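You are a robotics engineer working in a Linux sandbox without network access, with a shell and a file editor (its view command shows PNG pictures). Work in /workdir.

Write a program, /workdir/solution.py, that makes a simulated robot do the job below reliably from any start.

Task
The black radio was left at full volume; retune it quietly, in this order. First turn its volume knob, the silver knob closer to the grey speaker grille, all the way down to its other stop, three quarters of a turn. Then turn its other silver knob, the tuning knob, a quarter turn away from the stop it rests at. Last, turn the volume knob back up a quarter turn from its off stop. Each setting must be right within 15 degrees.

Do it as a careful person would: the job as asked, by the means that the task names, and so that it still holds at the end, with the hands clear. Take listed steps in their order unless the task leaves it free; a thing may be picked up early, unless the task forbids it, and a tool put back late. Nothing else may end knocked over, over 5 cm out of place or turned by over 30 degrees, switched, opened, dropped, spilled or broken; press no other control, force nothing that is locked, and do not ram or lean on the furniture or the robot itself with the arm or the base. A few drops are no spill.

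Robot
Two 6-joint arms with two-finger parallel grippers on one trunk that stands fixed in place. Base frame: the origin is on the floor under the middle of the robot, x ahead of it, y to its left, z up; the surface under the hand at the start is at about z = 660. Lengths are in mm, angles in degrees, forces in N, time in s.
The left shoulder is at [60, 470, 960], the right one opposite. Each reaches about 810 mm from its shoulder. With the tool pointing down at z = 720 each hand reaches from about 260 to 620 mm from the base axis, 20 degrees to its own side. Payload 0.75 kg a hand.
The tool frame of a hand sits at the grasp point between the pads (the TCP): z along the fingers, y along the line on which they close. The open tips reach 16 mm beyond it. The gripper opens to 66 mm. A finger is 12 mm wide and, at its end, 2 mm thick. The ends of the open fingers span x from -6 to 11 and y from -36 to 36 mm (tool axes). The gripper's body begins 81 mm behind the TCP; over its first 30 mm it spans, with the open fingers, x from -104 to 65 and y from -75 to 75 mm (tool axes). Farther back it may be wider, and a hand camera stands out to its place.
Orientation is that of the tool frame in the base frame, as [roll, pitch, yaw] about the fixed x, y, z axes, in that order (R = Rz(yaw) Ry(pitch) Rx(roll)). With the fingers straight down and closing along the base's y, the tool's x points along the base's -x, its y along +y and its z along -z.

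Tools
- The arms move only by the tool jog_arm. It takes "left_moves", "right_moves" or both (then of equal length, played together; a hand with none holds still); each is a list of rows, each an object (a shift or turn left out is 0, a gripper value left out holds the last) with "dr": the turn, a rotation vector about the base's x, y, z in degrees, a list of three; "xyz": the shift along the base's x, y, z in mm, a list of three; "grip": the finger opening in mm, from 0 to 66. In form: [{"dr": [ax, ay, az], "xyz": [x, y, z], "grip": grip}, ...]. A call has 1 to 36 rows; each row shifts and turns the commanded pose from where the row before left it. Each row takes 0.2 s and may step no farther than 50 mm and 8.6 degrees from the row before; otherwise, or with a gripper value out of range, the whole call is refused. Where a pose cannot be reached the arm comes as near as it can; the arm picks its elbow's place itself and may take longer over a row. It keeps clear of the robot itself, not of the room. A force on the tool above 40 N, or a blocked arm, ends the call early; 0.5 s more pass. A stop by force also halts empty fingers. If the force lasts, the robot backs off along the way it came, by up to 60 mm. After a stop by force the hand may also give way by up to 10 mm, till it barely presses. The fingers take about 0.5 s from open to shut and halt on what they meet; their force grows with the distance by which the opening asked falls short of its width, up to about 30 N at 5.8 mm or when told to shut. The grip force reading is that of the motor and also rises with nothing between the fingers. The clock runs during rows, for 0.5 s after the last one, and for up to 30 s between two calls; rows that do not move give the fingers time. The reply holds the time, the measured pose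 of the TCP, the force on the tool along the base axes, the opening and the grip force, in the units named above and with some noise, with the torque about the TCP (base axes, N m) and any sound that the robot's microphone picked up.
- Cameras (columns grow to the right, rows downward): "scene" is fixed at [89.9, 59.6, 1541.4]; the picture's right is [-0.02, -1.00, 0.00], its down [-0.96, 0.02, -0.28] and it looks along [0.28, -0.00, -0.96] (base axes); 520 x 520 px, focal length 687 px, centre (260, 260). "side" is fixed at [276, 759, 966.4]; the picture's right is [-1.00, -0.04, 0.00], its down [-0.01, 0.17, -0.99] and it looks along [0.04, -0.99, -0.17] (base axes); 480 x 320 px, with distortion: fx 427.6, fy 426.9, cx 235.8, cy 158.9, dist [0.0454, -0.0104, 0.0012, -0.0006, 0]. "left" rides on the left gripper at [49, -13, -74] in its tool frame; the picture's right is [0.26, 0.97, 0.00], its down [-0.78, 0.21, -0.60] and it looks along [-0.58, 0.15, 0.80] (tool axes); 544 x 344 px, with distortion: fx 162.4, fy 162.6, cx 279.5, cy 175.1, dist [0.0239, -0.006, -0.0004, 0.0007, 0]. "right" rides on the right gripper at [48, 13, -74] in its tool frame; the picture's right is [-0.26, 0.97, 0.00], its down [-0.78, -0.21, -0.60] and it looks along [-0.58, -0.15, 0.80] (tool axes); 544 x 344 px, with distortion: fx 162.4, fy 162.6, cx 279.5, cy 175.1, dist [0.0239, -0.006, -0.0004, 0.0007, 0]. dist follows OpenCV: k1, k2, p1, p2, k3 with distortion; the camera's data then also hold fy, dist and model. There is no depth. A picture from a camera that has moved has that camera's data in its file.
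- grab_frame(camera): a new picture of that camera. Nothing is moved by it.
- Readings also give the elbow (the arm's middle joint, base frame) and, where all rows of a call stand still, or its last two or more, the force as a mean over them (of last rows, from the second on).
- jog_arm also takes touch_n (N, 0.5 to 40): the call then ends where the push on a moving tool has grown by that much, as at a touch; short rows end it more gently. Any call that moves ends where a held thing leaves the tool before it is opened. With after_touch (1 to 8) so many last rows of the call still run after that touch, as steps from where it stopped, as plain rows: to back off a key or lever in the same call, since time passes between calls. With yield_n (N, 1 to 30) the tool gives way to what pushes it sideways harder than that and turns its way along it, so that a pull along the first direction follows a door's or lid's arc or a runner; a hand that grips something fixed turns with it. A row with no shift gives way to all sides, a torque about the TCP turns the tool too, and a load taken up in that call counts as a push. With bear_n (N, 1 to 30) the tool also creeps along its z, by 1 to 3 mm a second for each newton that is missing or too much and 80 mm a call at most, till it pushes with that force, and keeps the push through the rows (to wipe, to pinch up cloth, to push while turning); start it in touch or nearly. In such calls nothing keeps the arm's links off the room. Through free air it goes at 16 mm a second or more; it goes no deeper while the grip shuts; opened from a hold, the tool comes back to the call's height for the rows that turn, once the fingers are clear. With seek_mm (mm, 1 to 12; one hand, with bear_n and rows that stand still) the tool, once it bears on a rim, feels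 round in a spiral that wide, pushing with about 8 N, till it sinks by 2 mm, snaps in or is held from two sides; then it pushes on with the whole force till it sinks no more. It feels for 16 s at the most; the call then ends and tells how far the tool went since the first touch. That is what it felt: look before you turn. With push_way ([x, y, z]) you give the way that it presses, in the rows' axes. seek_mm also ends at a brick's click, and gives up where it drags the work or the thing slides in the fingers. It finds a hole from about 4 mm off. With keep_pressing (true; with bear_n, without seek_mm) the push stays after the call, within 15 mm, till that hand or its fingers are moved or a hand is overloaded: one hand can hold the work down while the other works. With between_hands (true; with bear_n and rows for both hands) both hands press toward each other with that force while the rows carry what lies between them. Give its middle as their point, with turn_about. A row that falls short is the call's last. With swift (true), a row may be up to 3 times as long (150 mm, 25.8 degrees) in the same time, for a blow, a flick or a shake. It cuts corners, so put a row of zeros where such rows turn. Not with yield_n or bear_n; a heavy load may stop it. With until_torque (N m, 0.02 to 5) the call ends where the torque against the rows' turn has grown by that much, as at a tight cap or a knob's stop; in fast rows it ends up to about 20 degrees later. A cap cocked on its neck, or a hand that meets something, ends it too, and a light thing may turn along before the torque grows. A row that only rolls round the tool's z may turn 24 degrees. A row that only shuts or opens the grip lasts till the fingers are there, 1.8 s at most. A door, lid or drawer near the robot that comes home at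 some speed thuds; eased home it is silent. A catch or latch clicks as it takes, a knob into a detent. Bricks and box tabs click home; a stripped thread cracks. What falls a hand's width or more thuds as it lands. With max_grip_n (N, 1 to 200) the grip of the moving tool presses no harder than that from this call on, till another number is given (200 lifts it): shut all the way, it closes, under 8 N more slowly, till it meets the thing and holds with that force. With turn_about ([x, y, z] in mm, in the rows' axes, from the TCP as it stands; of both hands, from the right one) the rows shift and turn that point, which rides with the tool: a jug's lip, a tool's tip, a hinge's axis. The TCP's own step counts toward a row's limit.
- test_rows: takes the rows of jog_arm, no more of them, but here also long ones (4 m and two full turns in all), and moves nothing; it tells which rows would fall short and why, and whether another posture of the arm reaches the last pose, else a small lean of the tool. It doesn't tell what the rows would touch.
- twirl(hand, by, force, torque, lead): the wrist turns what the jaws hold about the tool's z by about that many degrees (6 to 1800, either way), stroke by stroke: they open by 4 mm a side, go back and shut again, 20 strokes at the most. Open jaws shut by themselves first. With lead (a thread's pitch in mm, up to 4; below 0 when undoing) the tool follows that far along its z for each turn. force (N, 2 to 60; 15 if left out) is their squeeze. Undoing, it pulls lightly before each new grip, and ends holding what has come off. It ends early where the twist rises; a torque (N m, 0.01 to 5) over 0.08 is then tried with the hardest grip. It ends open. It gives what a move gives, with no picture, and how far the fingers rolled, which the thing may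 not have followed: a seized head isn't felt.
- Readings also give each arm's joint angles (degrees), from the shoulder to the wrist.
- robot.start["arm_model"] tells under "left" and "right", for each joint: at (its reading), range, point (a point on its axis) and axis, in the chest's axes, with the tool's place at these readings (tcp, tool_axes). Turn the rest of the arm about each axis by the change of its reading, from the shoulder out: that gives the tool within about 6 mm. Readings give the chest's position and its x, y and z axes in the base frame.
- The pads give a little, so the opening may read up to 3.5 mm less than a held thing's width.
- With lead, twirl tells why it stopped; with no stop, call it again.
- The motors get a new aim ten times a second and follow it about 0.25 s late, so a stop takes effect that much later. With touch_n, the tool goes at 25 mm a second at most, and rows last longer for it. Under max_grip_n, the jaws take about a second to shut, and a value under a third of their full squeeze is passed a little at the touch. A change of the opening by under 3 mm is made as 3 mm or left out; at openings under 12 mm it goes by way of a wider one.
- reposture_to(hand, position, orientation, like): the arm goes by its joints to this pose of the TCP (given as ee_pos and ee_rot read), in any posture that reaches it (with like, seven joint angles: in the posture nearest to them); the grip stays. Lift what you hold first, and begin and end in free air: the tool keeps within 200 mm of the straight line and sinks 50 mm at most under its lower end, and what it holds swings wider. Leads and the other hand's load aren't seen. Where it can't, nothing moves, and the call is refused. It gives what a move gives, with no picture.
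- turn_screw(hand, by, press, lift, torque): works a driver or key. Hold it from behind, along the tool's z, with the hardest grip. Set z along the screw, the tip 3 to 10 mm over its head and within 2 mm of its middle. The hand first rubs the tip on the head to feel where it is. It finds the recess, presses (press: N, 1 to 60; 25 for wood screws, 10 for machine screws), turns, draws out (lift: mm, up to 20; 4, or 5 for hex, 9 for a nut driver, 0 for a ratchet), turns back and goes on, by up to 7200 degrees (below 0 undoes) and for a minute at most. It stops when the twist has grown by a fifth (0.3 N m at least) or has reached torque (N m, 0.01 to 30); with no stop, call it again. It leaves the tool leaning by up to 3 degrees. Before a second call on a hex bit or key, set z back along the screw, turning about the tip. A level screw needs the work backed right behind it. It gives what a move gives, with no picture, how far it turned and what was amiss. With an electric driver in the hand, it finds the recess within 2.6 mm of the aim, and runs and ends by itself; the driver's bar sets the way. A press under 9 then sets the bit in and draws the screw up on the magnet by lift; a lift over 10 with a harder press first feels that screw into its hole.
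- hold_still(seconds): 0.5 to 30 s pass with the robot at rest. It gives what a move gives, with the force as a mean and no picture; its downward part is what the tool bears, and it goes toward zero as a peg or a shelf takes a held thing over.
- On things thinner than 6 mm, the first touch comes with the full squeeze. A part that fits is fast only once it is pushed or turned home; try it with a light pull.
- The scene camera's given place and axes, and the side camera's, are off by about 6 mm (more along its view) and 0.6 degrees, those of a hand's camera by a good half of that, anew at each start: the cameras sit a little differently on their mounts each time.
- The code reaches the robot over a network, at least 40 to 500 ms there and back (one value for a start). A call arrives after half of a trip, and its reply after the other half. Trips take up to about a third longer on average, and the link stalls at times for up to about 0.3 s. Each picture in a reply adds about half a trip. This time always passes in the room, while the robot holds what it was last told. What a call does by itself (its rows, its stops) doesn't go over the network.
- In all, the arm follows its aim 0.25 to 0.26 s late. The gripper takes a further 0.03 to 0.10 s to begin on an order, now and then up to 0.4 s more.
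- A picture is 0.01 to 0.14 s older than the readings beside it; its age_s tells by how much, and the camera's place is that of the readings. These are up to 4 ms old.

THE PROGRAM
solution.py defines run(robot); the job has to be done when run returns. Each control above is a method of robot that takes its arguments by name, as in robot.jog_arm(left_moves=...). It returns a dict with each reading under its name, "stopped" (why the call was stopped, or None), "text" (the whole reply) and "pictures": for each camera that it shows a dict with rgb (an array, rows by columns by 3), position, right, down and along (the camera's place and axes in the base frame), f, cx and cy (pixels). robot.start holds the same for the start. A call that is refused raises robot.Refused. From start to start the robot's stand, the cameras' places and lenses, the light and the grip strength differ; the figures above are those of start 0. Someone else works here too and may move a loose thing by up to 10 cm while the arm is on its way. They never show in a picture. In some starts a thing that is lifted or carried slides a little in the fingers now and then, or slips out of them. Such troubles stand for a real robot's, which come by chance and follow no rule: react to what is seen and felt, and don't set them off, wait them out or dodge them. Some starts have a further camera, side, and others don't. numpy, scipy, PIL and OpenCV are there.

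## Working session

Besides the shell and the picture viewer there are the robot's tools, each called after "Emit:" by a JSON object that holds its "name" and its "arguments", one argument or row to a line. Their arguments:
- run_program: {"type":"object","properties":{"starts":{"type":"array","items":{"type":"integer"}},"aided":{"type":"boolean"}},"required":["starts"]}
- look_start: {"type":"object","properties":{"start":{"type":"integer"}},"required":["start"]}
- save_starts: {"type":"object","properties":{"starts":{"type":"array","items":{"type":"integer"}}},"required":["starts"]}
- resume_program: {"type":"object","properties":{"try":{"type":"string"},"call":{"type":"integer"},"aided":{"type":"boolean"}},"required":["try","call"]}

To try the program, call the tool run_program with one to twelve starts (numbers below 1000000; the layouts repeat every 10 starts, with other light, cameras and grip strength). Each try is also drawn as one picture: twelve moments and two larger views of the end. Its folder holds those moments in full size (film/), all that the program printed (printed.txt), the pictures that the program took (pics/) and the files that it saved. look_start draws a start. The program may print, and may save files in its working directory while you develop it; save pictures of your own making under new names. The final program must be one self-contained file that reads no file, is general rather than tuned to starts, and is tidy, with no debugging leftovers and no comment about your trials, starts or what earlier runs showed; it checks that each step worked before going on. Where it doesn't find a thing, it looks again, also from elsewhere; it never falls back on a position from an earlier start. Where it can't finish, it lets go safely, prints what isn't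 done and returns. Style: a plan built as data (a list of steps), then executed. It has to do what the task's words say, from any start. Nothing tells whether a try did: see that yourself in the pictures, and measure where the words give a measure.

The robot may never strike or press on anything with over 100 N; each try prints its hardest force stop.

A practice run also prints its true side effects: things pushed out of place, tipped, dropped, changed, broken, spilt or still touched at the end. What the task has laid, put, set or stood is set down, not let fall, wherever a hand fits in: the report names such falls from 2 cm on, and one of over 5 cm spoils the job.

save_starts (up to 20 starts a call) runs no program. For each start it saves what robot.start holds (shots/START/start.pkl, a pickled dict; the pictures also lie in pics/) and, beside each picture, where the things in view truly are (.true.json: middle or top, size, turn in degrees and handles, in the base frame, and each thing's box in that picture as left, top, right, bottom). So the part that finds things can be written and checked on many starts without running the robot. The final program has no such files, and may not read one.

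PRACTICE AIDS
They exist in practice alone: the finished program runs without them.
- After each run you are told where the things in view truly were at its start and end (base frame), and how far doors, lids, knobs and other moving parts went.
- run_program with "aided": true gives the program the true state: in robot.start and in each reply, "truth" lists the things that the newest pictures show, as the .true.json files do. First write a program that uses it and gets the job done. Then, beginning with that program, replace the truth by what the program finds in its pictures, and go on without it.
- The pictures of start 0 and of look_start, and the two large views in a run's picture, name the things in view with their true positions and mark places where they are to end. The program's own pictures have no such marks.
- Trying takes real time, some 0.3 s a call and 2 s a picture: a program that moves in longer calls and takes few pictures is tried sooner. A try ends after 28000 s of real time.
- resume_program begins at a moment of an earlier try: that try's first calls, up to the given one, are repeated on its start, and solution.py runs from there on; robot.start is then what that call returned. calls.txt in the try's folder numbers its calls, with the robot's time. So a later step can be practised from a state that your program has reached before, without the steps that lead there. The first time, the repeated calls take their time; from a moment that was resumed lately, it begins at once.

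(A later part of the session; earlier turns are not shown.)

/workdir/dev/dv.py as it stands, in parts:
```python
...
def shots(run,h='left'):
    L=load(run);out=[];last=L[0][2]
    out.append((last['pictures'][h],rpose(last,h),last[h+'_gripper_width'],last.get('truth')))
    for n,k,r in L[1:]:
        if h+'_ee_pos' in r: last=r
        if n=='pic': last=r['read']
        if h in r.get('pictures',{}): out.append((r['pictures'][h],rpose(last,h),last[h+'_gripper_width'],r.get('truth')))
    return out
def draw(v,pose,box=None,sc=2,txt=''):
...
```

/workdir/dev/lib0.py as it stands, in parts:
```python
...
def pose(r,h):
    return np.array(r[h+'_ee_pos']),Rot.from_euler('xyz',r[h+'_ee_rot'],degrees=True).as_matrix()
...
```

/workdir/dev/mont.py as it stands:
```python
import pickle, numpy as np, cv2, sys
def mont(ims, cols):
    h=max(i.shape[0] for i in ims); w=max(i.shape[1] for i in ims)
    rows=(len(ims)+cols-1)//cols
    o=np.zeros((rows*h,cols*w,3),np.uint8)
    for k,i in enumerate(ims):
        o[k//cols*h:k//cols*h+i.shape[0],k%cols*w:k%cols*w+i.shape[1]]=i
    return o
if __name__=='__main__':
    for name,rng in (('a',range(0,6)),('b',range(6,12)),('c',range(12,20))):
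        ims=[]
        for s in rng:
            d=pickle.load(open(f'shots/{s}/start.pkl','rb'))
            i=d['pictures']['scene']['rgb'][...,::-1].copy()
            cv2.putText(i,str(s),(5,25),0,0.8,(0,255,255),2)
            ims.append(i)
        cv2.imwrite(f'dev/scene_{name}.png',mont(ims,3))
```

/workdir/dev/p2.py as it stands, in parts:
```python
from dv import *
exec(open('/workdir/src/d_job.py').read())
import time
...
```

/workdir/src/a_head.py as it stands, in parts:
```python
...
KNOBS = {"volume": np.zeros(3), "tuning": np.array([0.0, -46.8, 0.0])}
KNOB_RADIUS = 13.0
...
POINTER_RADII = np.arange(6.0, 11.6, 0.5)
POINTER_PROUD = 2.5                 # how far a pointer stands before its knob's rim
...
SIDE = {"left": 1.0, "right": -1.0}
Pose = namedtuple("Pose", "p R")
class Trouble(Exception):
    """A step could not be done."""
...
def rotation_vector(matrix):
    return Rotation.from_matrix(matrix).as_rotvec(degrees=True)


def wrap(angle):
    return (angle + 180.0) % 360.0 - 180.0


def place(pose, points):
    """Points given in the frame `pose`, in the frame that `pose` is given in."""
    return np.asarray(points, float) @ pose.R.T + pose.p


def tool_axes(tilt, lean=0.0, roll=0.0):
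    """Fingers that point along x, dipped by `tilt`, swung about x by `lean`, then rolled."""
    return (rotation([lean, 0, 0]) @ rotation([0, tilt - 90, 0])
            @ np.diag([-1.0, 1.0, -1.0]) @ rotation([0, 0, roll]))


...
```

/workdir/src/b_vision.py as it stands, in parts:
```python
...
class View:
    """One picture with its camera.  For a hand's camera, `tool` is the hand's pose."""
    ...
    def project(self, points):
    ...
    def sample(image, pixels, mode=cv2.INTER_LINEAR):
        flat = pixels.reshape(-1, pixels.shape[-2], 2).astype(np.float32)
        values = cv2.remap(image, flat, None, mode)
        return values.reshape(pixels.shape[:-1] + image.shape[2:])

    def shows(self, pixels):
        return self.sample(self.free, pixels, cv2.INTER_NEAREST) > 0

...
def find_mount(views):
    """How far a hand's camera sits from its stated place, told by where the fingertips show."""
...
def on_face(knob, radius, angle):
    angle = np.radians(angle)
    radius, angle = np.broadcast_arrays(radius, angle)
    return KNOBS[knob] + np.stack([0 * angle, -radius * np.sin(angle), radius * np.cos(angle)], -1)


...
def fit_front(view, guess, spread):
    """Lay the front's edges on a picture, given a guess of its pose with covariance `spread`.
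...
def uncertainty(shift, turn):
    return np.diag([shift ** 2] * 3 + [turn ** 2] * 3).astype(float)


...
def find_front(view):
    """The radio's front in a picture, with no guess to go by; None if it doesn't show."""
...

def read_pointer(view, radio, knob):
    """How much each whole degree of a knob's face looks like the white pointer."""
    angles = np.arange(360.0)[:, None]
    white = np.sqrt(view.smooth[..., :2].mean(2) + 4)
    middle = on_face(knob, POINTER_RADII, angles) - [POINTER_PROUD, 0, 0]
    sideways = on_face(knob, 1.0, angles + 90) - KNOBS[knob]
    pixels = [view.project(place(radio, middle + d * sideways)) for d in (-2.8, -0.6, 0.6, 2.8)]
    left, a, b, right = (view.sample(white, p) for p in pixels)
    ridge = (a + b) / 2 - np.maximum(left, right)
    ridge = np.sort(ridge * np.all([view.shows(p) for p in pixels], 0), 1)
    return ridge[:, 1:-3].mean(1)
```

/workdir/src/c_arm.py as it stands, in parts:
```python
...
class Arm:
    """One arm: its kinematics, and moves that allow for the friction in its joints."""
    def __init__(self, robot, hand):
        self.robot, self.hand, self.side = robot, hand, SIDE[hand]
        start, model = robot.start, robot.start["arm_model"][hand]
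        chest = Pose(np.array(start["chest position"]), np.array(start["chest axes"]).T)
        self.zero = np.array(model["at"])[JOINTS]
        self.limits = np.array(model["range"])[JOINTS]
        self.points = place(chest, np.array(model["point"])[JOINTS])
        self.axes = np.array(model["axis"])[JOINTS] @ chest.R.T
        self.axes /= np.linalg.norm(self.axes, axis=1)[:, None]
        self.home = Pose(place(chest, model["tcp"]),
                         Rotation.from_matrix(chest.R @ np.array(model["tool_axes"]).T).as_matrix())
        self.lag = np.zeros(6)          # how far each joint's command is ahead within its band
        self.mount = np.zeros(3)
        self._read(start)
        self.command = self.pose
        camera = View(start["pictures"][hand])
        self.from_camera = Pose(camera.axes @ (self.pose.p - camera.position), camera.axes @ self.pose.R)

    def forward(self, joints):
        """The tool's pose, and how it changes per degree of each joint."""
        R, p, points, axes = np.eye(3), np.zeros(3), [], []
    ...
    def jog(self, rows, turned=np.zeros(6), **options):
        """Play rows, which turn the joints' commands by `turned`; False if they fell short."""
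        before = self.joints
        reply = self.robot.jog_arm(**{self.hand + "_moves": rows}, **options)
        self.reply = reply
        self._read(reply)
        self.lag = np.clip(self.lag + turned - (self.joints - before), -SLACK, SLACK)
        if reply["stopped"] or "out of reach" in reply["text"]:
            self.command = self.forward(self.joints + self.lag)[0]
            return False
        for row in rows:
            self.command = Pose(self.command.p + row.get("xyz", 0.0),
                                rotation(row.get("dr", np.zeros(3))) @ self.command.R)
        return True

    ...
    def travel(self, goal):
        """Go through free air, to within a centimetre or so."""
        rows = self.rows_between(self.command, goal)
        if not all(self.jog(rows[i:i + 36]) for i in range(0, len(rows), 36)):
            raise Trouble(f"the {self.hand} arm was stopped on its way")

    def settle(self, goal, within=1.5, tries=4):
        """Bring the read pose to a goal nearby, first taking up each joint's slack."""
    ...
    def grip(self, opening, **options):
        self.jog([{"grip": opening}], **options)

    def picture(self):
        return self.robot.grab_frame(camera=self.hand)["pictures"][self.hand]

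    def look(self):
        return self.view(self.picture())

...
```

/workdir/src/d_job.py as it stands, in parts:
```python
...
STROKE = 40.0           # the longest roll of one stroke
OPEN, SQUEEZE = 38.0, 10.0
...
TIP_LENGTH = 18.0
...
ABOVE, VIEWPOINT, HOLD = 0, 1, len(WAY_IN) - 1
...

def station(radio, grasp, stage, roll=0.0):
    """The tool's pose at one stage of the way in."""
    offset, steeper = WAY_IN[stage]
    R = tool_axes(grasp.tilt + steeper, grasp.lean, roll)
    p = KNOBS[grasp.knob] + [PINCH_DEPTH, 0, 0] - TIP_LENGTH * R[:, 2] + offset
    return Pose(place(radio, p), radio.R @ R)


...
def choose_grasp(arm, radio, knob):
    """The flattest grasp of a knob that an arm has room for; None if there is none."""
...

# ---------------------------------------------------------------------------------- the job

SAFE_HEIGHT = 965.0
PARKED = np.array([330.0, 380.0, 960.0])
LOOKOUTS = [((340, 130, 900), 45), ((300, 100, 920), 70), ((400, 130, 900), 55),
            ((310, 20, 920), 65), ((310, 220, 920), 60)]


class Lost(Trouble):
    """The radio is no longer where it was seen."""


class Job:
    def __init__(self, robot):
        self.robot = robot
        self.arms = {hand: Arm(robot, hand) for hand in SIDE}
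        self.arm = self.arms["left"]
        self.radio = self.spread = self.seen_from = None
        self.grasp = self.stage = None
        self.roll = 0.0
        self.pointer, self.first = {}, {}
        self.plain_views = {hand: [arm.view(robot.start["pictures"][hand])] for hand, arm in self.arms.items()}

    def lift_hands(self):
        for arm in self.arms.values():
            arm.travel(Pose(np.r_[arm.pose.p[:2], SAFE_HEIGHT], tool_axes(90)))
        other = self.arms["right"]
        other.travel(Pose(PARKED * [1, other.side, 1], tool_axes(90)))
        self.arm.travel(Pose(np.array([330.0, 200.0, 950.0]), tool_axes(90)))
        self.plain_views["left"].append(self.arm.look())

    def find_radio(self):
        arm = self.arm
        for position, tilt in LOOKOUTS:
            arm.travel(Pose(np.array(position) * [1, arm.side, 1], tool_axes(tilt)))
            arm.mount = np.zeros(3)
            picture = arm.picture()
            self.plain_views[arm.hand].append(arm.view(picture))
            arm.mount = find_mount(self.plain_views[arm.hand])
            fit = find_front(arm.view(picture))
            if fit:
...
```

Emit:
{"name": "run_program", "arguments": {
  "starts": [0,3],
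  "aided": true
}}

```text
start 0: the program ran to its end; ended at 108 s after 66 calls; force stops 0; side effects: none; picture: runs/006_start0/film.png
truly, at the start (base frame, mm): radio volume knob middle [461.0, 48.0, 716.0], turned to 270.0 degrees (shut 0.0, open 270.0); radio tuning knob middle [461.0, 1.0, 716.0], turned to 0.0 degrees (shut 0.0, open 270.0); radio middle [512.0, 100.0, 756.0], turned -90.0 degrees; dog towel middle [312.0, -322.0, 671.0], its own corners [[172.0, -221.0, 663.0], [170.0, -229.0, 669.0], [166.0, -235.0, 675.0], [185.0, -220.0, 680.0]], 26% lying open; lift table top middle [450.0, 0.0, 638.0], slid to -0.0 (shut 0.0, open 300.0); pin brush middle [566.0, -295.0, 678.0], turned -20.0 degrees
truly, at the end (base frame, mm): radio volume knob middle [460.0, 48.0, 716.0], turned to 108.6 degrees (shut 0.0, open 270.0); radio tuning knob middle [460.0, 1.0, 716.0], turned to 0.0 degrees (shut 0.0, open 270.0); radio middle [511.0, 100.0, 756.0], turned -90.0 degrees; lift table top middle [450.0, 0.0, 638.0], slid to -0.0 (shut 0.0, open 300.0); dog towel middle [312.0, -322.0, 671.0], its own corners [[172.0, -221.0, 663.0], [170.0, -229.0, 669.0], [166.0, -235.0, 675.0], [185.0, -220.0, 680.0]], 26% lying open; pin brush middle [566.0, -295.0, 678.0], turned -20.0 degrees
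truly, parts that move: radio volume knob turns from 0 (shut) to 270 (open) degrees: 270 at the start, 108.6 to 270 on the way, 108.6 at the end; radio tuning knob turns from 0 (shut) to 270 (open) degrees: 0 at the start, 0 to 0 on the way, 0 at the end; lift table top slides from 0 (shut) to 300 (open) mm: -0 at the start, -0 to -0 on the way, -0 at the end
-0.5  0.4 -0.1] fit ['0.6/0.9', '1.0/0.9', '1.0/0.9'] ptr ['269:3.7', '0:1.2'] ([270.0, 0.0], [512.0, 100.0, 756.0])
3 miss [1.9 0.  0.8] [ 0.1  0.8 -0. ] fit ['0.5/1.0', '1.0/0.8', '0.7/0.9'] ptr ['271:2.7', '358:1.9'] ([270.0, 0.0], [512.0, 100.0, 756.0])
3 miss [-0.1 -1.2 -0.3] [-0.6 -1.2  0.2] fit ['0.5/1.0', '1.0/0.9', '0.3/1.0'] ptr ['256:0.1', '0:0.0'] ([270.0, 0.0], [512.0, 100.0, 756.0])
4 miss [-1.1 -1.5  1.8] [ 0.8 -0.1  0.3] fit ['0.3/1.0', '1.0/0.7', '0.1/1.0'] ptr ['247:0.3', '0:0.0'] ([270.0, 0.0], [512.0, 100.0, 756.0])
fix miss [ 1.3 -0.7 -0.6] [ 0.1  0.2 -0.1] fit ['0.3/1.0', '1.0/0.8', '0.0/0.0'] ptr ['244:0.2', '0:0.0'] ([270.0, 0.0], [512.0, 100.0, 756.0])
 closed 27.6 8.8 [5.2, -11.7, -2.4]
closed miss [ 1.1 -0.1 -0.9] [ 0.2  0.3 -0. ] fit ['0.3/1.0', '0.7/0.8', '0.0/0.0'] ptr ['244:0.3', '0:0.0'] ([269.4, 0.0], [512.0, 100.0, 756.0])
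 rolled 27.6 [-5.5, 13.7, 4.1] [-0.05, 0.17, -0.48] None
rolled miss [0.8 0.5 0.4] [-0.5 -0.6  0.4] fit ['0.4/0.9', '0.7/0.7', '1.0/0.9'] ptr ['255:0.2', '8:0.2'] ([236.8, 0.0], [512.0, 100.0, 756.0])
back miss [ 2.3 -3.2  1.8] [-0.1  0.5 -0.9] fit ['0.3/1.0', '0.9/0.8', '0.1/1.0'] ptr ['250:0.5', '0:0.0'] ([236.7, 0.0], [512.0, 100.0, 756.0])
fix miss [ 0.1 -0.4 -0.6] [0.3 0.2 0.4] fit ['0.3/1.0', '1.0/0.8', '0.0/0.0'] ptr ['241:0.8', '0:0.0'] ([236.7, 0.0], [512.0, 100.0, 756.0])
 closed 26.9 8.7 [5.6, -10.4, -1.8]
 rolled 26.9 [-1.6, 5.2, 0.5] [0.0, 0.29, -0.57] None
back miss [-2.2 -0.4  0.4] [ 0.3 -0.5  0.7] fit ['0.3/1.0', '1.0/0.8', '0.0/0.0'] ptr ['236:0.0', '0:0.0'] ([196.2, 0.0], [511.0, 100.0, 756.0])
fix miss [ 0.5  0.4 -2.7] [ 0.3  0.4 -0. ] fit ['0.3/1.0', '1.0/0.8', '0.0/0.0'] ptr ['236:0.1', '0:0.0'] ([196.2, 0.0], [511.0, 100.0, 756.0])
 closed 27.4 8.9 [1.6, 3.5, 0.2]
 rolled 27.6 [-3.5, 11.8, 0.9] [-0.05, 0.28, -0.58] None
back miss [ 0.8 -2.7  2.7] [-0.2  0.1 -0.3] fit ['0.3/1.0', '1.0/0.7', '0.1/1.0'] ptr ['151:0.7', '0:0.0'] ([151.7, 0.0], [511.0, 100.0, 756.0])
fix miss [-0.7 -0.6  0.4] [ 0.7 -0.5 -0. ] fit ['0.3/1.0', '1.0/0.8', '0.0/0.0'] ptr ['151:2.8', '0:0.0'] ([151.7, 0.0], [511.0, 100.0, 756.0])
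 closed 27.1 8.6 [5.3, -12.5, -4.4]
 rolled 27.4 [-4.7, 9.2, 1.3] [-0.02, 0.29, -0.47] None
back miss [-0.1  0.1  0.4] [ 0.3 -0.2 -0. ] fit ['0.3/1.0', '1.0/0.8', '0.0/0.0'] ptr ['107:4.9', '0:0.0'] ([108.6, 0.0], [511.0, 100.0, 756.0])
end miss [ -1.1   4.4 -16.8] [-1.6 -1.9  0.9] fit ['0.7/1.0', '1.0/1.0', '1.0/0.9'] ptr ['107:6.0', '359:4.2'] ([108.6, 0.0], [511.0, 100.0, 756.0])

start 3: the program ran to its end; ended at 90 s after 69 calls; force stops 0; side effects: none; picture: runs/006_start3/film.png
truly, at the start (base frame, mm): radio volume knob middle [461.0, 48.0, 716.0], turned to 270.0 degrees (shut 0.0, open 270.0); radio tuning knob middle [461.0, 1.0, 716.0], turned to 0.0 degrees (shut 0.0, open 270.0); radio middle [512.0, 100.0, 756.0], turned -90.0 degrees; dog towel middle [312.0, -322.0, 671.0], its own corners [[172.0, -220.0, 663.0], [170.0, -229.0, 669.0], [166.0, -235.0, 675.0], [185.0, -220.0, 680.0]], 26% lying open; lift table top middle [450.0, 0.0, 638.0], slid to -0.0 (shut 0.0, open 300.0); pin brush middle [566.0, -295.0, 678.0], turned -20.0 degrees
truly, at the end (base frame, mm): radio volume knob middle [459.0, 48.0, 716.0], turned to 107.6 degrees (shut 0.0, open 270.0); radio tuning knob middle [459.0, 2.0, 716.0], turned to 0.0 degrees (shut 0.0, open 270.0); radio middle [511.0, 100.0, 756.0], turned -90.0 degrees; lift table top middle [450.0, 0.0, 638.0], slid to -0.0 (shut 0.0, open 300.0); dog towel middle [312.0, -322.0, 671.0], its own corners [[172.0, -220.0, 663.0], [170.0, -229.0, 669.0], [166.0, -235.0, 675.0], [185.0, -220.0, 680.0]], 26% lying open; pin brush middle [566.0, -295.0, 678.0], turned -20.0 degrees
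truly, parts that move: radio volume knob turns from 0 (shut) to 270 (open) degrees: 270 at the start, 107.6 to 270 on the way, 107.6 at the end; radio tuning knob turns from 0 (shut) to 270 (open) degrees: 0 at the start, 0 to 0 on the way, 0 at the end; lift table top slides from 0 (shut) to 300 (open) mm: -0 at the start, -0 to -0 on the way, -0 at the end
[-0.4  0.4 -0.3] fit ['0.6/0.9', '1.0/0.9', '1.0/0.9'] ptr ['271:3.7', '358:1.8'] ([270.0, 0.0], [512.0, 100.0, 756.0])
3 miss [ 2.3 -0.6  0.7] [ 0.2  1.1 -0.2] fit ['0.5/1.0', '1.0/1.0', '0.8/1.0'] ptr ['271:3.0', '357:1.6'] ([270.0, 0.0], [512.0, 100.0, 756.0])
3 miss [-0.6  1.5 -0.1] [-0.7 -1.6 -0. ] fit ['0.5/1.0', '1.0/1.0', '0.3/0.8'] ptr ['269:2.5', '169:0.0'] ([270.0, 0.0], [512.0, 100.0, 756.0])
4 miss [-0.6 -1.3  0.3] [0.  0.6 0.4] fit ['0.3/1.0', '1.0/0.9', '0.0/0.0'] ptr ['246:0.0', '0:0.0'] ([270.0, 0.0], [512.0, 100.0, 756.0])
fix miss [ 0.5  0.3 -1.1] [-0.  -0.2 -0.3] fit ['0.3/1.0', '1.0/0.8', '0.0/0.0'] ptr ['272:0.3', '0:0.0'] ([270.0, 0.0], [512.0, 100.0, 756.0])
 closed 27.6 9.7 [-1.5, 5.0, 6.8]
closed miss [ 0.4  0.4 -2. ] [-0.  -0.5 -0.1] fit ['0.3/1.0', '0.7/0.9', '0.0/0.0'] ptr ['239:0.3', '0:0.0'] ([269.6, 0.0], [512.0, 100.0, 756.0])
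 rolled 26.6 [-4.3, 9.6, 9.3] [0.0, 0.27, -0.54] None
rolled miss [-3.1 -1.3 -3.4] [0.4 0.2 1.3] fit ['0.3/1.0', '0.7/0.9', '0.8/0.9'] ptr ['240:2.6', '0:1.4'] ([239.8, 0.0], [511.0, 100.0, 756.0])
back miss [-1.4  2.4 -6.9] [-0.2 -0.2  0.2] fit ['0.4/1.0', '1.0/0.8', '0.0/0.0'] ptr ['239:2.7', '0:0.0'] ([239.8, 0.0], [511.0, 100.0, 756.0])
fix miss [ 1.8 -1.7  3.1] [-0.1 -0.2 -0.4] fit ['0.3/1.0', '1.0/0.8', '0.2/1.0'] ptr ['247:0.4', '0:0.0'] ([239.8, 0.0], [511.0, 100.0, 756.0])
 closed 27.3 9.6 [1.7, 2.3, -0.8]
 rolled 27.2 [4.2, -5.3, -3.1] [-0.01, 0.16, -0.14] None
back miss [ 1.1 -2.   4.4] [-0.2 -0.3 -0.8] fit ['0.3/1.0', '1.0/0.8', '0.2/0.9'] ptr ['193:1.3', '190:0.0'] ([195.0, 0.0], [511.0, 100.0, 756.0])
fix miss [-1.6 -0.4  0.2] [ 0.6 -0.   0.2] fit ['0.3/1.0', '1.0/0.8', '0.0/0.0'] ptr ['194:1.6', '0:0.0'] ([195.0, 0.0], [511.0, 100.0, 756.0])
 closed 26.9 9.2 [-4.3, 5.5, 5.8]
 rolled 26.4 [-3.7, 6.4, 5.2] [-0.05, 0.22, -0.52] None
back miss [-0.6  2.  -0.7] [ 0.1 -0.   0. ] fit ['0.4/1.0', '1.0/0.9', '0.0/0.0'] ptr ['151:3.7', '0:0.0'] ([150.8, 0.0], [511.0, 100.0, 756.0])
fix miss [ 0.4 -0.5  1.1] [0.  0.5 0. ] fit ['0.3/1.0', '1.0/0.9', '0.1/1.0'] ptr ['152:3.0', '0:0.0'] ([150.8, 0.0], [511.0, 100.0, 756.0])
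 closed 27.3 8.9 [-2.0, 8.6, 6.6]
 rolled 27.5 [-8.8, 17.6, 10.8] [0.01, 0.13, -0.42] None
back miss [ 1.  -4.1 -0.6] [-0.1  0.  -0.6] fit ['0.3/1.0', '0.9/0.9', '0.0/0.0'] ptr ['108:4.5', '0:0.0'] ([107.6, 0.0], [511.0, 100.0, 756.0])
end miss [ -3.8   8.  -16.6] [-0.3 -0.6  2.4] fit ['0.7/1.0', '1.0/0.9', '1.0/1.0'] ptr ['106:3.9', '0:2.4'] ([107.6, 0.0], [511.0, 100.0, 756.0])
```

```bash
cd /workdir/dev; cat > s1.py <<'E'
from dv import *
ims=[]
for run in sys.argv[1:]:
    S=shots(run)
    for n,(p,T,w,tr) in enumerate(S):
        if n<5: continue
        v=View(p,T,w);a=[t.get('now') for t in (tr or []) if 'volume' in t['name']]
        ims.append(draw(v,None,(210,130,350,250),1.6,f'{n} {a}'))
cv2.imwrite('v.png',mont(ims,7))
E
python3 s1.py 006_start0 006_start3
```

```text
(no output)
```

View /workdir/dev/v.png

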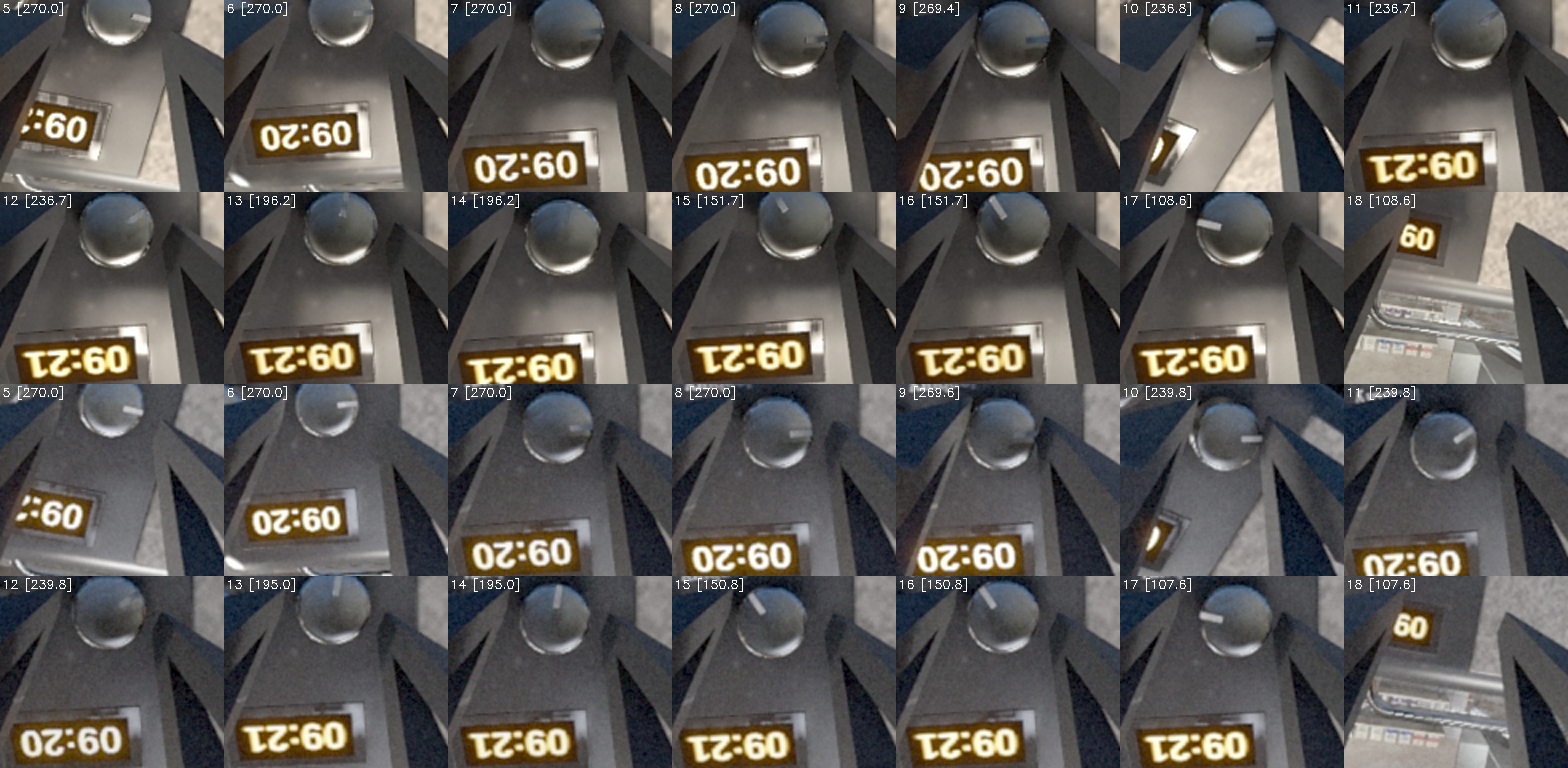

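View /workdir/runs/006_start0/film.png

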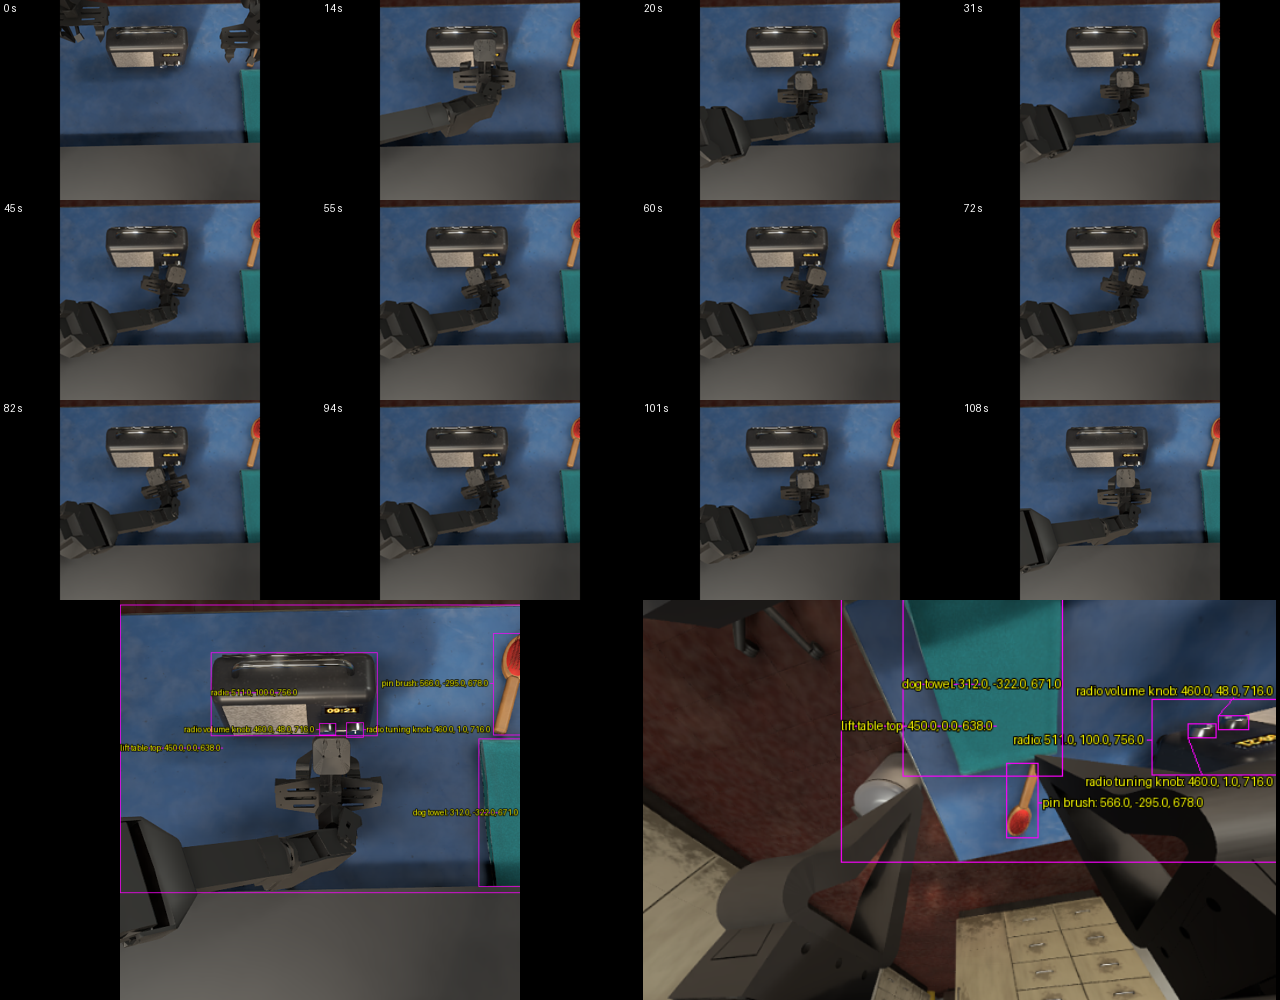

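```bash
cd /workdir; head -c 700 runs/006_start0/printed.txt; echo; head -c 700 runs/006_start3/printed.txt
python3 - <<'E'
s=open('/workdir/src/b_vision.py').read()
a=s.index('def read_pointer')
s=s[:a]+'''def pointer_scores(view, radio, knob):
    """How much each whole degree of a knob's face looks like the white pointer."""
    angles = np.arange(360.0)[:, None]
    white = np.sqrt(view.smooth[..., :2].mean(2) + 4)
    middle = on_face(knob, POINTER_RADII, angles) - [POINTER_PROUD, 0, 0]
    sideways = on_face(knob, 1.0, angles + 90) - KNOBS[knob]
    pixels = [view.project(place(radio, middle + d * sideways)) for d in (-2.8, -0.6, 0.6, 2.8)]
    left, a, b, right = (view.sample(white, p) for p in pixels)
    ridge = (a + b) / 2 - np.maximum(left, right)
    ridge = np.sort(ridge * np.all([view.shows(p) for p in pixels], 0), 1)
    return ridge[:, 1:-3].mean(1)


def read_pointer(view, radio, knob):
    """The angle of a knob's pointer; None unless it stands out clearly."""
    scores = pointer_scores(view, radio, knob)
    best = scores.argmax()
    apart = wrap(np.arange(360.0) - best)
    if scores[best] < max(0.8, 3 * scores[np.abs(apart) > 20].max()):
        return None
    return best + np.average(apart, weights=np.maximum(scores - scores[best] / 2, 0))
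'''
open('/workdir/src/b_vision.py','w').write(s)

s=open('/workdir/src/c_arm.py').read()
s=s.replace("        self.reply = reply\n","")
a=s.index('    def picture(self)')
s=s[:a]+'''    def look(self, calibrate=False):
        """A new view.  With `calibrate` it also helps to tell where the camera sits."""
        picture = self.robot.grab_frame(camera=self.hand)["pictures"][self.hand]
        if calibrate:
            self.samples.append(self._view(picture, np.zeros(3)))
            self.mount = find_mount(self.samples)
        return self._view(picture, self.mount)

    def _view(self, picture, mount):
        camera = Pose(np.array(picture["position"], float),
                      np.array([picture["right"], picture["down"], picture["along"]], float).T)
        tool = Pose(place(camera, self.from_camera.p), camera.R @ self.from_camera.R)
        return View(picture, tool, self.opening, mount)
'''
s=s.replace('''camera.axes @ self.pose.R)

''','''camera.axes @ self.pose.R)
        self.samples = [self._view(start["pictures"][hand], self.mount)]

''')
open('/workdir/src/c_arm.py','w').write(s)

s=open('/workdir/src/d_job.py').read()
a=s.index('# ---------------------------------------------------------------------------------- the job')
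s=s[:a]+'''# ---------------------------------------------------------------------------------- the job

FULL_RANGE = 270.0      # of a knob, from stop to stop
CLOSE_ENOUGH, GOOD_ENOUGH = 4.0, 10.0
PAST_STOP = 10.0        # the lightly gripping fingers roll on by this much at a stop

# Places for the left hand, mirrored for the right one.  All lie above the radio's handle.
SAFE_HEIGHT = 965.0
PARKED, READY = (330, 380, 960), (330, 200, 950)
LOOKOUTS = [((340, 130, 900), 45), ((300, 100, 920), 70), ((400, 130, 900), 55),
            ((310, 20, 920), 65), ((310, 220, 920), 60)]
# Steps aside from the viewpoint, for a pointer that doesn't show from there.
ASIDES = [(0, 0, 0), (-10, 0, 35), (0, -40, 25), (0, 40, 25), (15, 0, -25)]


class Job:
    """What is known of the radio, and the steps of the plan."""

    def __init__(self, robot):
        self.arms = {hand: Arm(robot, hand) for hand in SIDE}
        self.arm = None                 # the arm at work; the other one is parked
        self.radio = None               # the newest fit, in the frame of that arm's readings
        self.seen_from = None
        self.grasp, self.stage = None, None
        self.pointer = {}               # each pointer's angle, counted on past whole turns
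        self.stop, self.way = {}, {}    # the stop that settings count from, and their direction

    # The steps.

    def lift_hands(self):
        for arm in self.arms.values():
            arm.travel(Pose(np.r_[arm.pose.p[:2], SAFE_HEIGHT], tool_axes(90)))

    def find_radio(self):
        hands = sorted(self.arms.values(), key=lambda arm: arm is not self.arm)
        if not any(self.search(arm) for arm in hands):
            raise Trouble("the radio was not found")

    def read_knobs(self):
        """The volume rests at its clockwise stop; the tuning pointer tells at which it rests."""
        self.aim_at("volume")
        volume, tuning = self.inspect("volume"), self.inspect("tuning")
        self.stop = {"volume": volume - FULL_RANGE, "tuning": tuning}
        at_low_stop = abs(wrap(tuning - self.stop["volume"])) < abs(wrap(tuning - volume))
        self.way = {"volume": 1.0, "tuning": 1.0 if at_low_stop else -1.0}

    def set_knob(self, knob, setting):
        """Turn a knob to `setting` degrees from its stop, and see that it stands there."""
        self.aim_at(knob)
        goal = self.stop[knob] + self.way[knob] * setting
        beyond = -self.way[knob] * PAST_STOP if setting == 0 else 0.0
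        self.inspect(knob)
        for _ in range(4):
            self.turn(knob, goal + beyond)
            if abs(goal - self.inspect(knob)) <= CLOSE_ENOUGH + abs(beyond) / 5:
                return
        self.confirm({knob: setting})

    def confirm(self, settings):
        for knob, setting in settings.items():
            found = self.way[knob] * (self.inspect(knob) - self.stop[knob])
            if abs(found - setting) > GOOD_ENOUGH:
                raise Trouble(f"the {knob} knob stands at {found:.0f} degrees, not at {setting}")

    def withdraw(self):
        """Let go, and leave by the way that the hand came."""
        if self.stage == HOLD:
            self.arm.grip(OPEN)
        if self.stage is not None:
            self.back_to(ABOVE)
        self.stage = None
        if self.arm:
            self.arm.travel(self.arm.spot(READY))

    # Finding the radio and keeping track of it.

    def search(self, arm):
        """Put an arm to work and look for the radio's front from one place after another."""
        self.withdraw()
        if arm is not self.arm:
            for other in self.arms.values():
                if other is not arm:
                    other.travel(other.spot(PARKED))
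            self.arm = arm
            arm.travel(arm.spot(READY))
            arm.look(calibrate=True)
        for position, tilt in LOOKOUTS:
            arm.travel(arm.spot(position, tilt))
            fit = find_front(arm.look(calibrate=True))
            if fit:
                self.radio, self.seen_from = fit, arm.pose
                return True
        return False

    def track(self, knob):
        """Fit the radio in a new picture and read a knob's pointer; False if that doesn't show."""
        view = self.arm.look()
        way = np.linalg.norm(view.tool.p - self.seen_from.p)
        turn = np.linalg.norm(rotation_vector(view.tool.R @ self.seen_from.R.T))
        spread = self.radio.spread + uncertainty(min(1.5 + 0.04 * (way + turn), 6.0),
                                                 min(1.0 + 0.01 * way + 0.03 * turn, 3.0))
        fit = fit_front(view, fit_front(view, self.radio.pose, spread).pose, spread)
        if fit.matched["grille"] < 0.6 or fit.matched[self.grasp.knob] < 0.45:
            raise Trouble("the radio is not where it was seen last")
        self.radio, self.seen_from = fit, view.tool
        angle = read_pointer(view, fit.pose, knob)
        if angle is not None:
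            expected = self.pointer.get(knob, angle)
            self.pointer[knob] = expected + wrap(angle - expected)
        return angle is not None

    def inspect(self, knob):
        """Read a pointer from a little way off, where the fingers leave it in the light."""
        self.back_to(VIEWPOINT + 1)
        for aside in ASIDES:
            self.go(VIEWPOINT, aside=aside)
            if self.track(knob):
                return self.pointer[knob]
        raise Trouble(f"the pointer of the {knob} knob can't be made out")

    # Getting to a knob and turning it.

    def aim_at(self, knob):
        """Choose the hand and the grasp for a knob, and bring that hand before the radio."""
        grasps = {arm: choose_grasp(arm, self.radio.pose, knob) for arm in self.arms.values()}
        able = [arm for arm in grasps if grasps[arm]]
        if not able:
            raise Trouble(f"the {knob} knob is out of reach")
        arm = min(able, key=lambda arm: grasps[arm].tilt + 10 * (arm is not self.arm))
        if arm is not self.arm:
            if not self.search(arm):
                raise Trouble(f"the {arm.hand} hand's camera doesn't find the radio")
            grasps[arm] = choose_grasp(arm, self.radio.pose, knob) or grasps[arm]
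        self.grasp = grasps[arm]
        if self.stage is None:
            self.go(ABOVE)
            self.arm.grip(OPEN)

    def go(self, stage, roll=0.0, aside=(0, 0, 0)):
        goal = station(self.radio.pose, self.grasp, stage, roll, aside)
        self.stage = stage
        if stage <= VIEWPOINT:
            self.arm.travel(goal)
        else:
            self.arm.settle(goal)

    def back_to(self, last):
        while self.stage > last:
            self.stage -= 1
            self.arm.travel(station(self.radio.pose, self.grasp, self.stage), nearby=self.stage > VIEWPOINT)

    def line_up(self, stage, roll):
        """Go to a stage of the way in, and correct the fingertips' place until a picture agrees."""
        for allowed in (2.5, 2.5, 3.0, 3.5, 4.0):
            self.go(stage, roll)
            self.track(self.grasp.knob)
            goal, tips = station(self.radio.pose, self.grasp, stage, roll), [0, 0, TIP_LENGTH]
            miss = (place(self.arm.pose, tips) - place(goal, tips)) @ self.radio.pose.R
            if np.abs(miss).max() < allowed * (1 if stage >= HOLD - 1 else 3):
                return
        raise Trouble("the fingers can't be lined up with the knob")

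    def turn(self, knob, goal):
        """Work a knob to an angle, by its pointer where that shows and else by the hand's roll."""
        for _ in range(12):
            left = goal - self.pointer[knob]
            strokes = int(np.ceil(abs(left) / STROKE))
            roll = -left / strokes / 2
            for stage in range(self.stage + 1, HOLD):
                self.line_up(stage, roll)
            if self.stage == HOLD:
                self.roll_to(roll)
            self.line_up(HOLD, roll)
            left = goal - self.pointer[knob]
            last = abs(left) <= STROKE + 5
            self.stroke(knob, left if last else np.sign(left) * min(STROKE, abs(left) / 2))
            if last:
                return
        raise Trouble(f"the {knob} knob doesn't follow the fingers")

    def roll_to(self, roll):
        wanted = station(self.radio.pose, self.grasp, HOLD, roll).R
        self.arm.roll(rotation_vector(self.arm.pose.R.T @ wanted)[2])

    def stroke(self, knob, angle):
        self.arm.grip(0, max_grip_n=SQUEEZE)
        if abs(self.arm.opening - 2 * KNOB_RADIUS) > 5:
            raise Trouble(f"the fingers have missed the {knob} knob")
        self.arm.roll(angle)
        self.pointer[knob] += angle
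        self.arm.grip(OPEN)


Step = namedtuple("Step", "what action arguments")

PLAN = [
    Step("lift the hands", Job.lift_hands, ()),
    Step("find the radio", Job.find_radio, ()),
    Step("read both knobs", Job.read_knobs, ()),
    Step("turn the volume down to its stop", Job.set_knob, ("volume", 0)),
    Step("turn the tuning knob a quarter turn", Job.set_knob, ("tuning", 90)),
    Step("turn the volume up a quarter turn", Job.set_knob, ("volume", 90)),
    Step("check both settings", Job.confirm, ({"volume": 90, "tuning": 90},)),
    Step("take the hand away", Job.withdraw, ()),
]


def carry_out(job, step, troubles, tries=4):
    """Do a step; after trouble, back away, find the radio anew and try again."""
    for attempt in range(tries):
        try:
            if attempt and job.radio:
                job.find_radio()
                job.aim_at("volume")
            step.action(job, *step.arguments)
            return True
        except troubles as trouble:
            print(f"{step.what}: {trouble}")
    return False


def run(robot):
    job, troubles = Job(robot), (Trouble, robot.Refused)
    for number, step in enumerate(PLAN):
        if not carry_out(job, step, troubles):
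            try:
                job.withdraw()
            except troubles as trouble:
                print(f"backing away: {trouble}")
            print("Not done:", "; ".join(left.what for left in PLAN[number:]))
            return
    print("Done: the radio is retuned and its volume is a quarter turn up.")
'''
s=s.replace('''def station(radio, grasp, stage, roll=0.0):''','''def station(radio, grasp, stage, roll=0.0, aside=(0, 0, 0)):''').replace("- TIP_LENGTH * R[:, 2] + offset\n","- TIP_LENGTH * R[:, 2] + offset + aside\n")
open('/workdir/src/d_job.py','w').write(s)
E
cat src/c_arm.py | sed -n 55,130p
```

```text
found [461.6  47.5 719.5] [ 0.3 -0.8  0.4] mount [-3.  -0.4  4.4]
Grasp(knob='volume', tilt=24, lean=0.0)
1 miss [6.3 5.1 6.2] [-0.8  0.6  0.4] fit ['0.7/1.0', '1.0/0.9', '1.0/0.8'] ptr ['272:5.3', '359:5.5'] ([270.0, 0.0], [512.0, 100.0, 756.0])
2 miss [ 3.5 -0.7  2.2] [-0.5  0.4 -0.1] fit ['0.6/0.9', '1.0/0.9', '1.0/0.9'] ptr ['269:3.7', '0:1.2'] ([270.0, 0.0], [512.0, 100.0, 756.0])
3 miss [1.9 0.  0.8] [ 0.1  0.8 -0. ] fit ['0.5/1.0', '1.0/0.8', '0.7/0.9'] ptr ['271:2.7', '358:1.9'] ([270.0, 0.0], [512.0, 100.0, 756.0])
3 miss [-0.1 -1.2 -0.3] [-0.6 -1.2  0.2] fit ['0.5/1.0', '1.0/0.9', '0.3/1.0'] ptr ['256:0.1', '0:0.0'] ([270.0, 0.0], [512.0, 100.0, 756.0])
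4 miss [-1.1 -1.5  1.8] [ 0.
found [458.3  35.6 722.6] [ 0.7 -1.2 -2. ] mount [1.8 1.4 2.6]
Grasp(knob='volume', tilt=24, lean=0.0)
1 miss [4.5 5.4 4.2] [-1.1  0.9  0. ] fit ['0.7/1.0', '1.0/1.0', '1.0/0.9'] ptr ['271:3.8', '359:3.0'] ([270.0, 0.0], [512.0, 100.0, 756.0])
2 miss [4.3 1.7 2.4] [-0.4  0.4 -0.3] fit ['0.6/0.9', '1.0/0.9', '1.0/0.9'] ptr ['271:3.7', '358:1.8'] ([270.0, 0.0], [512.0, 100.0, 756.0])
3 miss [ 2.3 -0.6  0.7] [ 0.2  1.1 -0.2] fit ['0.5/1.0', '1.0/1.0', '0.8/1.0'] ptr ['271:3.0', '357:1.6'] ([270.0, 0.0], [512.0, 100.0, 756.0])
3 miss [-0.6  1.5 -0.1] [-0.7 -1.6 -0. ] fit ['0.5/1.0', '1.0/1.0', '0.3/0.8'] ptr ['269:2.5', '169:0.0'] ([270.0, 0.0], [512.0, 100.0, 756.0])
4 miss [-0.6 -1.3  0.3] [0.        self.pose = Pose(np.array(reply[name + "ee_pos"], float),
                         Rotation.from_euler("xyz", reply[name + "ee_rot"], degrees=True).as_matrix())
        self.opening = reply[name + "gripper_width"]
        coarse = np.array(reply[name + "joint angles"], float)[JOINTS]
        fine = self.inverse(self.pose, coarse)
        self.joints = fine if fine is not None and np.abs(fine - coarse).max() < 1 else coarse

    def jog(self, rows, turned=np.zeros(6), **options):
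        """Play rows, which turn the joints' commands by `turned`; False if they fell short."""
        before = self.joints
        reply = self.robot.jog_arm(**{self.hand + "_moves": rows}, **options)
        self._read(reply)
        self.lag = np.clip(self.lag + turned - (self.joints - before), -SLACK, SLACK)
        if reply["stopped"] or "out of reach" in reply["text"]:
            self.command = self.forward(self.joints + self.lag)[0]
            return False
        for row in rows:
            self.command = Pose(self.command.p + row.get("xyz", 0.0),
                                rotation(row.get("dr", np.zeros(3))) @ self.command.R)
        return True

    @staticmethod
    def rows_between(start, end, stride=30.0, swing=6.0):
        shift, turn = end.p - start.p, rotation_vector(end.R @ start.R.T)
        count = int(np.ceil(max(np.linalg.norm(shift) / stride, np.linalg.norm(turn) / swing, 1)))
        return [{"xyz": (shift / count).tolist(), "dr": (turn / count).tolist()} for _ in range(count)]

    def travel(self, goal):
        """Go through free air, to within a centimetre or so."""
        rows = self.rows_between(self.command, goal)
        if not all(self.jog(rows[i:i + 36]) for i in range(0, len(rows), 36)):
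            raise Trouble(f"the {self.hand} arm was stopped on its way")

    def settle(self, goal, within=1.5, tries=4):
        """Bring the read pose to a goal nearby, first taking up each joint's slack."""
        for attempt in range(tries):
            turn_left = np.linalg.norm(rotation_vector(goal.R @ self.pose.R.T))
            if np.linalg.norm(goal.p - self.pose.p) < within and turn_left < 1.5:
                break
            wanted = self.inverse(goal, self.joints)
            aimed = self.inverse(self.command, self.joints)
            if wanted is None or aimed is None:
                raise Trouble(f"the {self.hand} arm can't reach")
            change = wanted - self.joints
            take_up = (np.sign(change) * SLACK - self.lag) * (np.abs(change) > 0.04) * 0.85 ** attempt
            taut, end = (self.forward(aimed + take_up + share * change)[0] for share in (0, 1))
            rows = (self.rows_between(self.command, taut)
                    + self.rows_between(taut, end, stride=8.0, swing=5.0) + [{}])
            if not self.jog(rows, take_up + change):
                raise Trouble(f"the {self.hand} arm was stopped")
        return np.linalg.norm(goal.p - self.pose.p)

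    def roll(self, angle, **options):
        """Turn the last joint alone."""
        count = int(np.ceil(abs(angle) / 7.0))
        row = {"dr": (self.command.R[:, 2] * angle / count).tolist()}
        return self.jog([row] * count + [{}], **options)

    def grip(self, opening, **options):
        self.jog([{"grip": opening}], **options)

    def look(self, calibrate=False):
        """A new view.  With `calibrate` it also helps to tell where the camera sits."""
        picture = self.robot.grab_frame(camera=self.hand)["pictures"][self.hand]
        if calibrate:
            self.samples.append(self._view(picture, np.zeros(3)))
            self.mount = find_mount(self.samples)
        return self._view(picture, self.mount)

    def _view(self, picture, mount):
        camera = Pose(np.array(picture["position"], float),
                      np.array([picture["right"], picture["down"], picture["along"]], float).T)
        tool = Pose(place(camera, self.from_camera.p), camera.R @ self.from_camera.R)
        return View(picture, tool, self.opening, mount)
```

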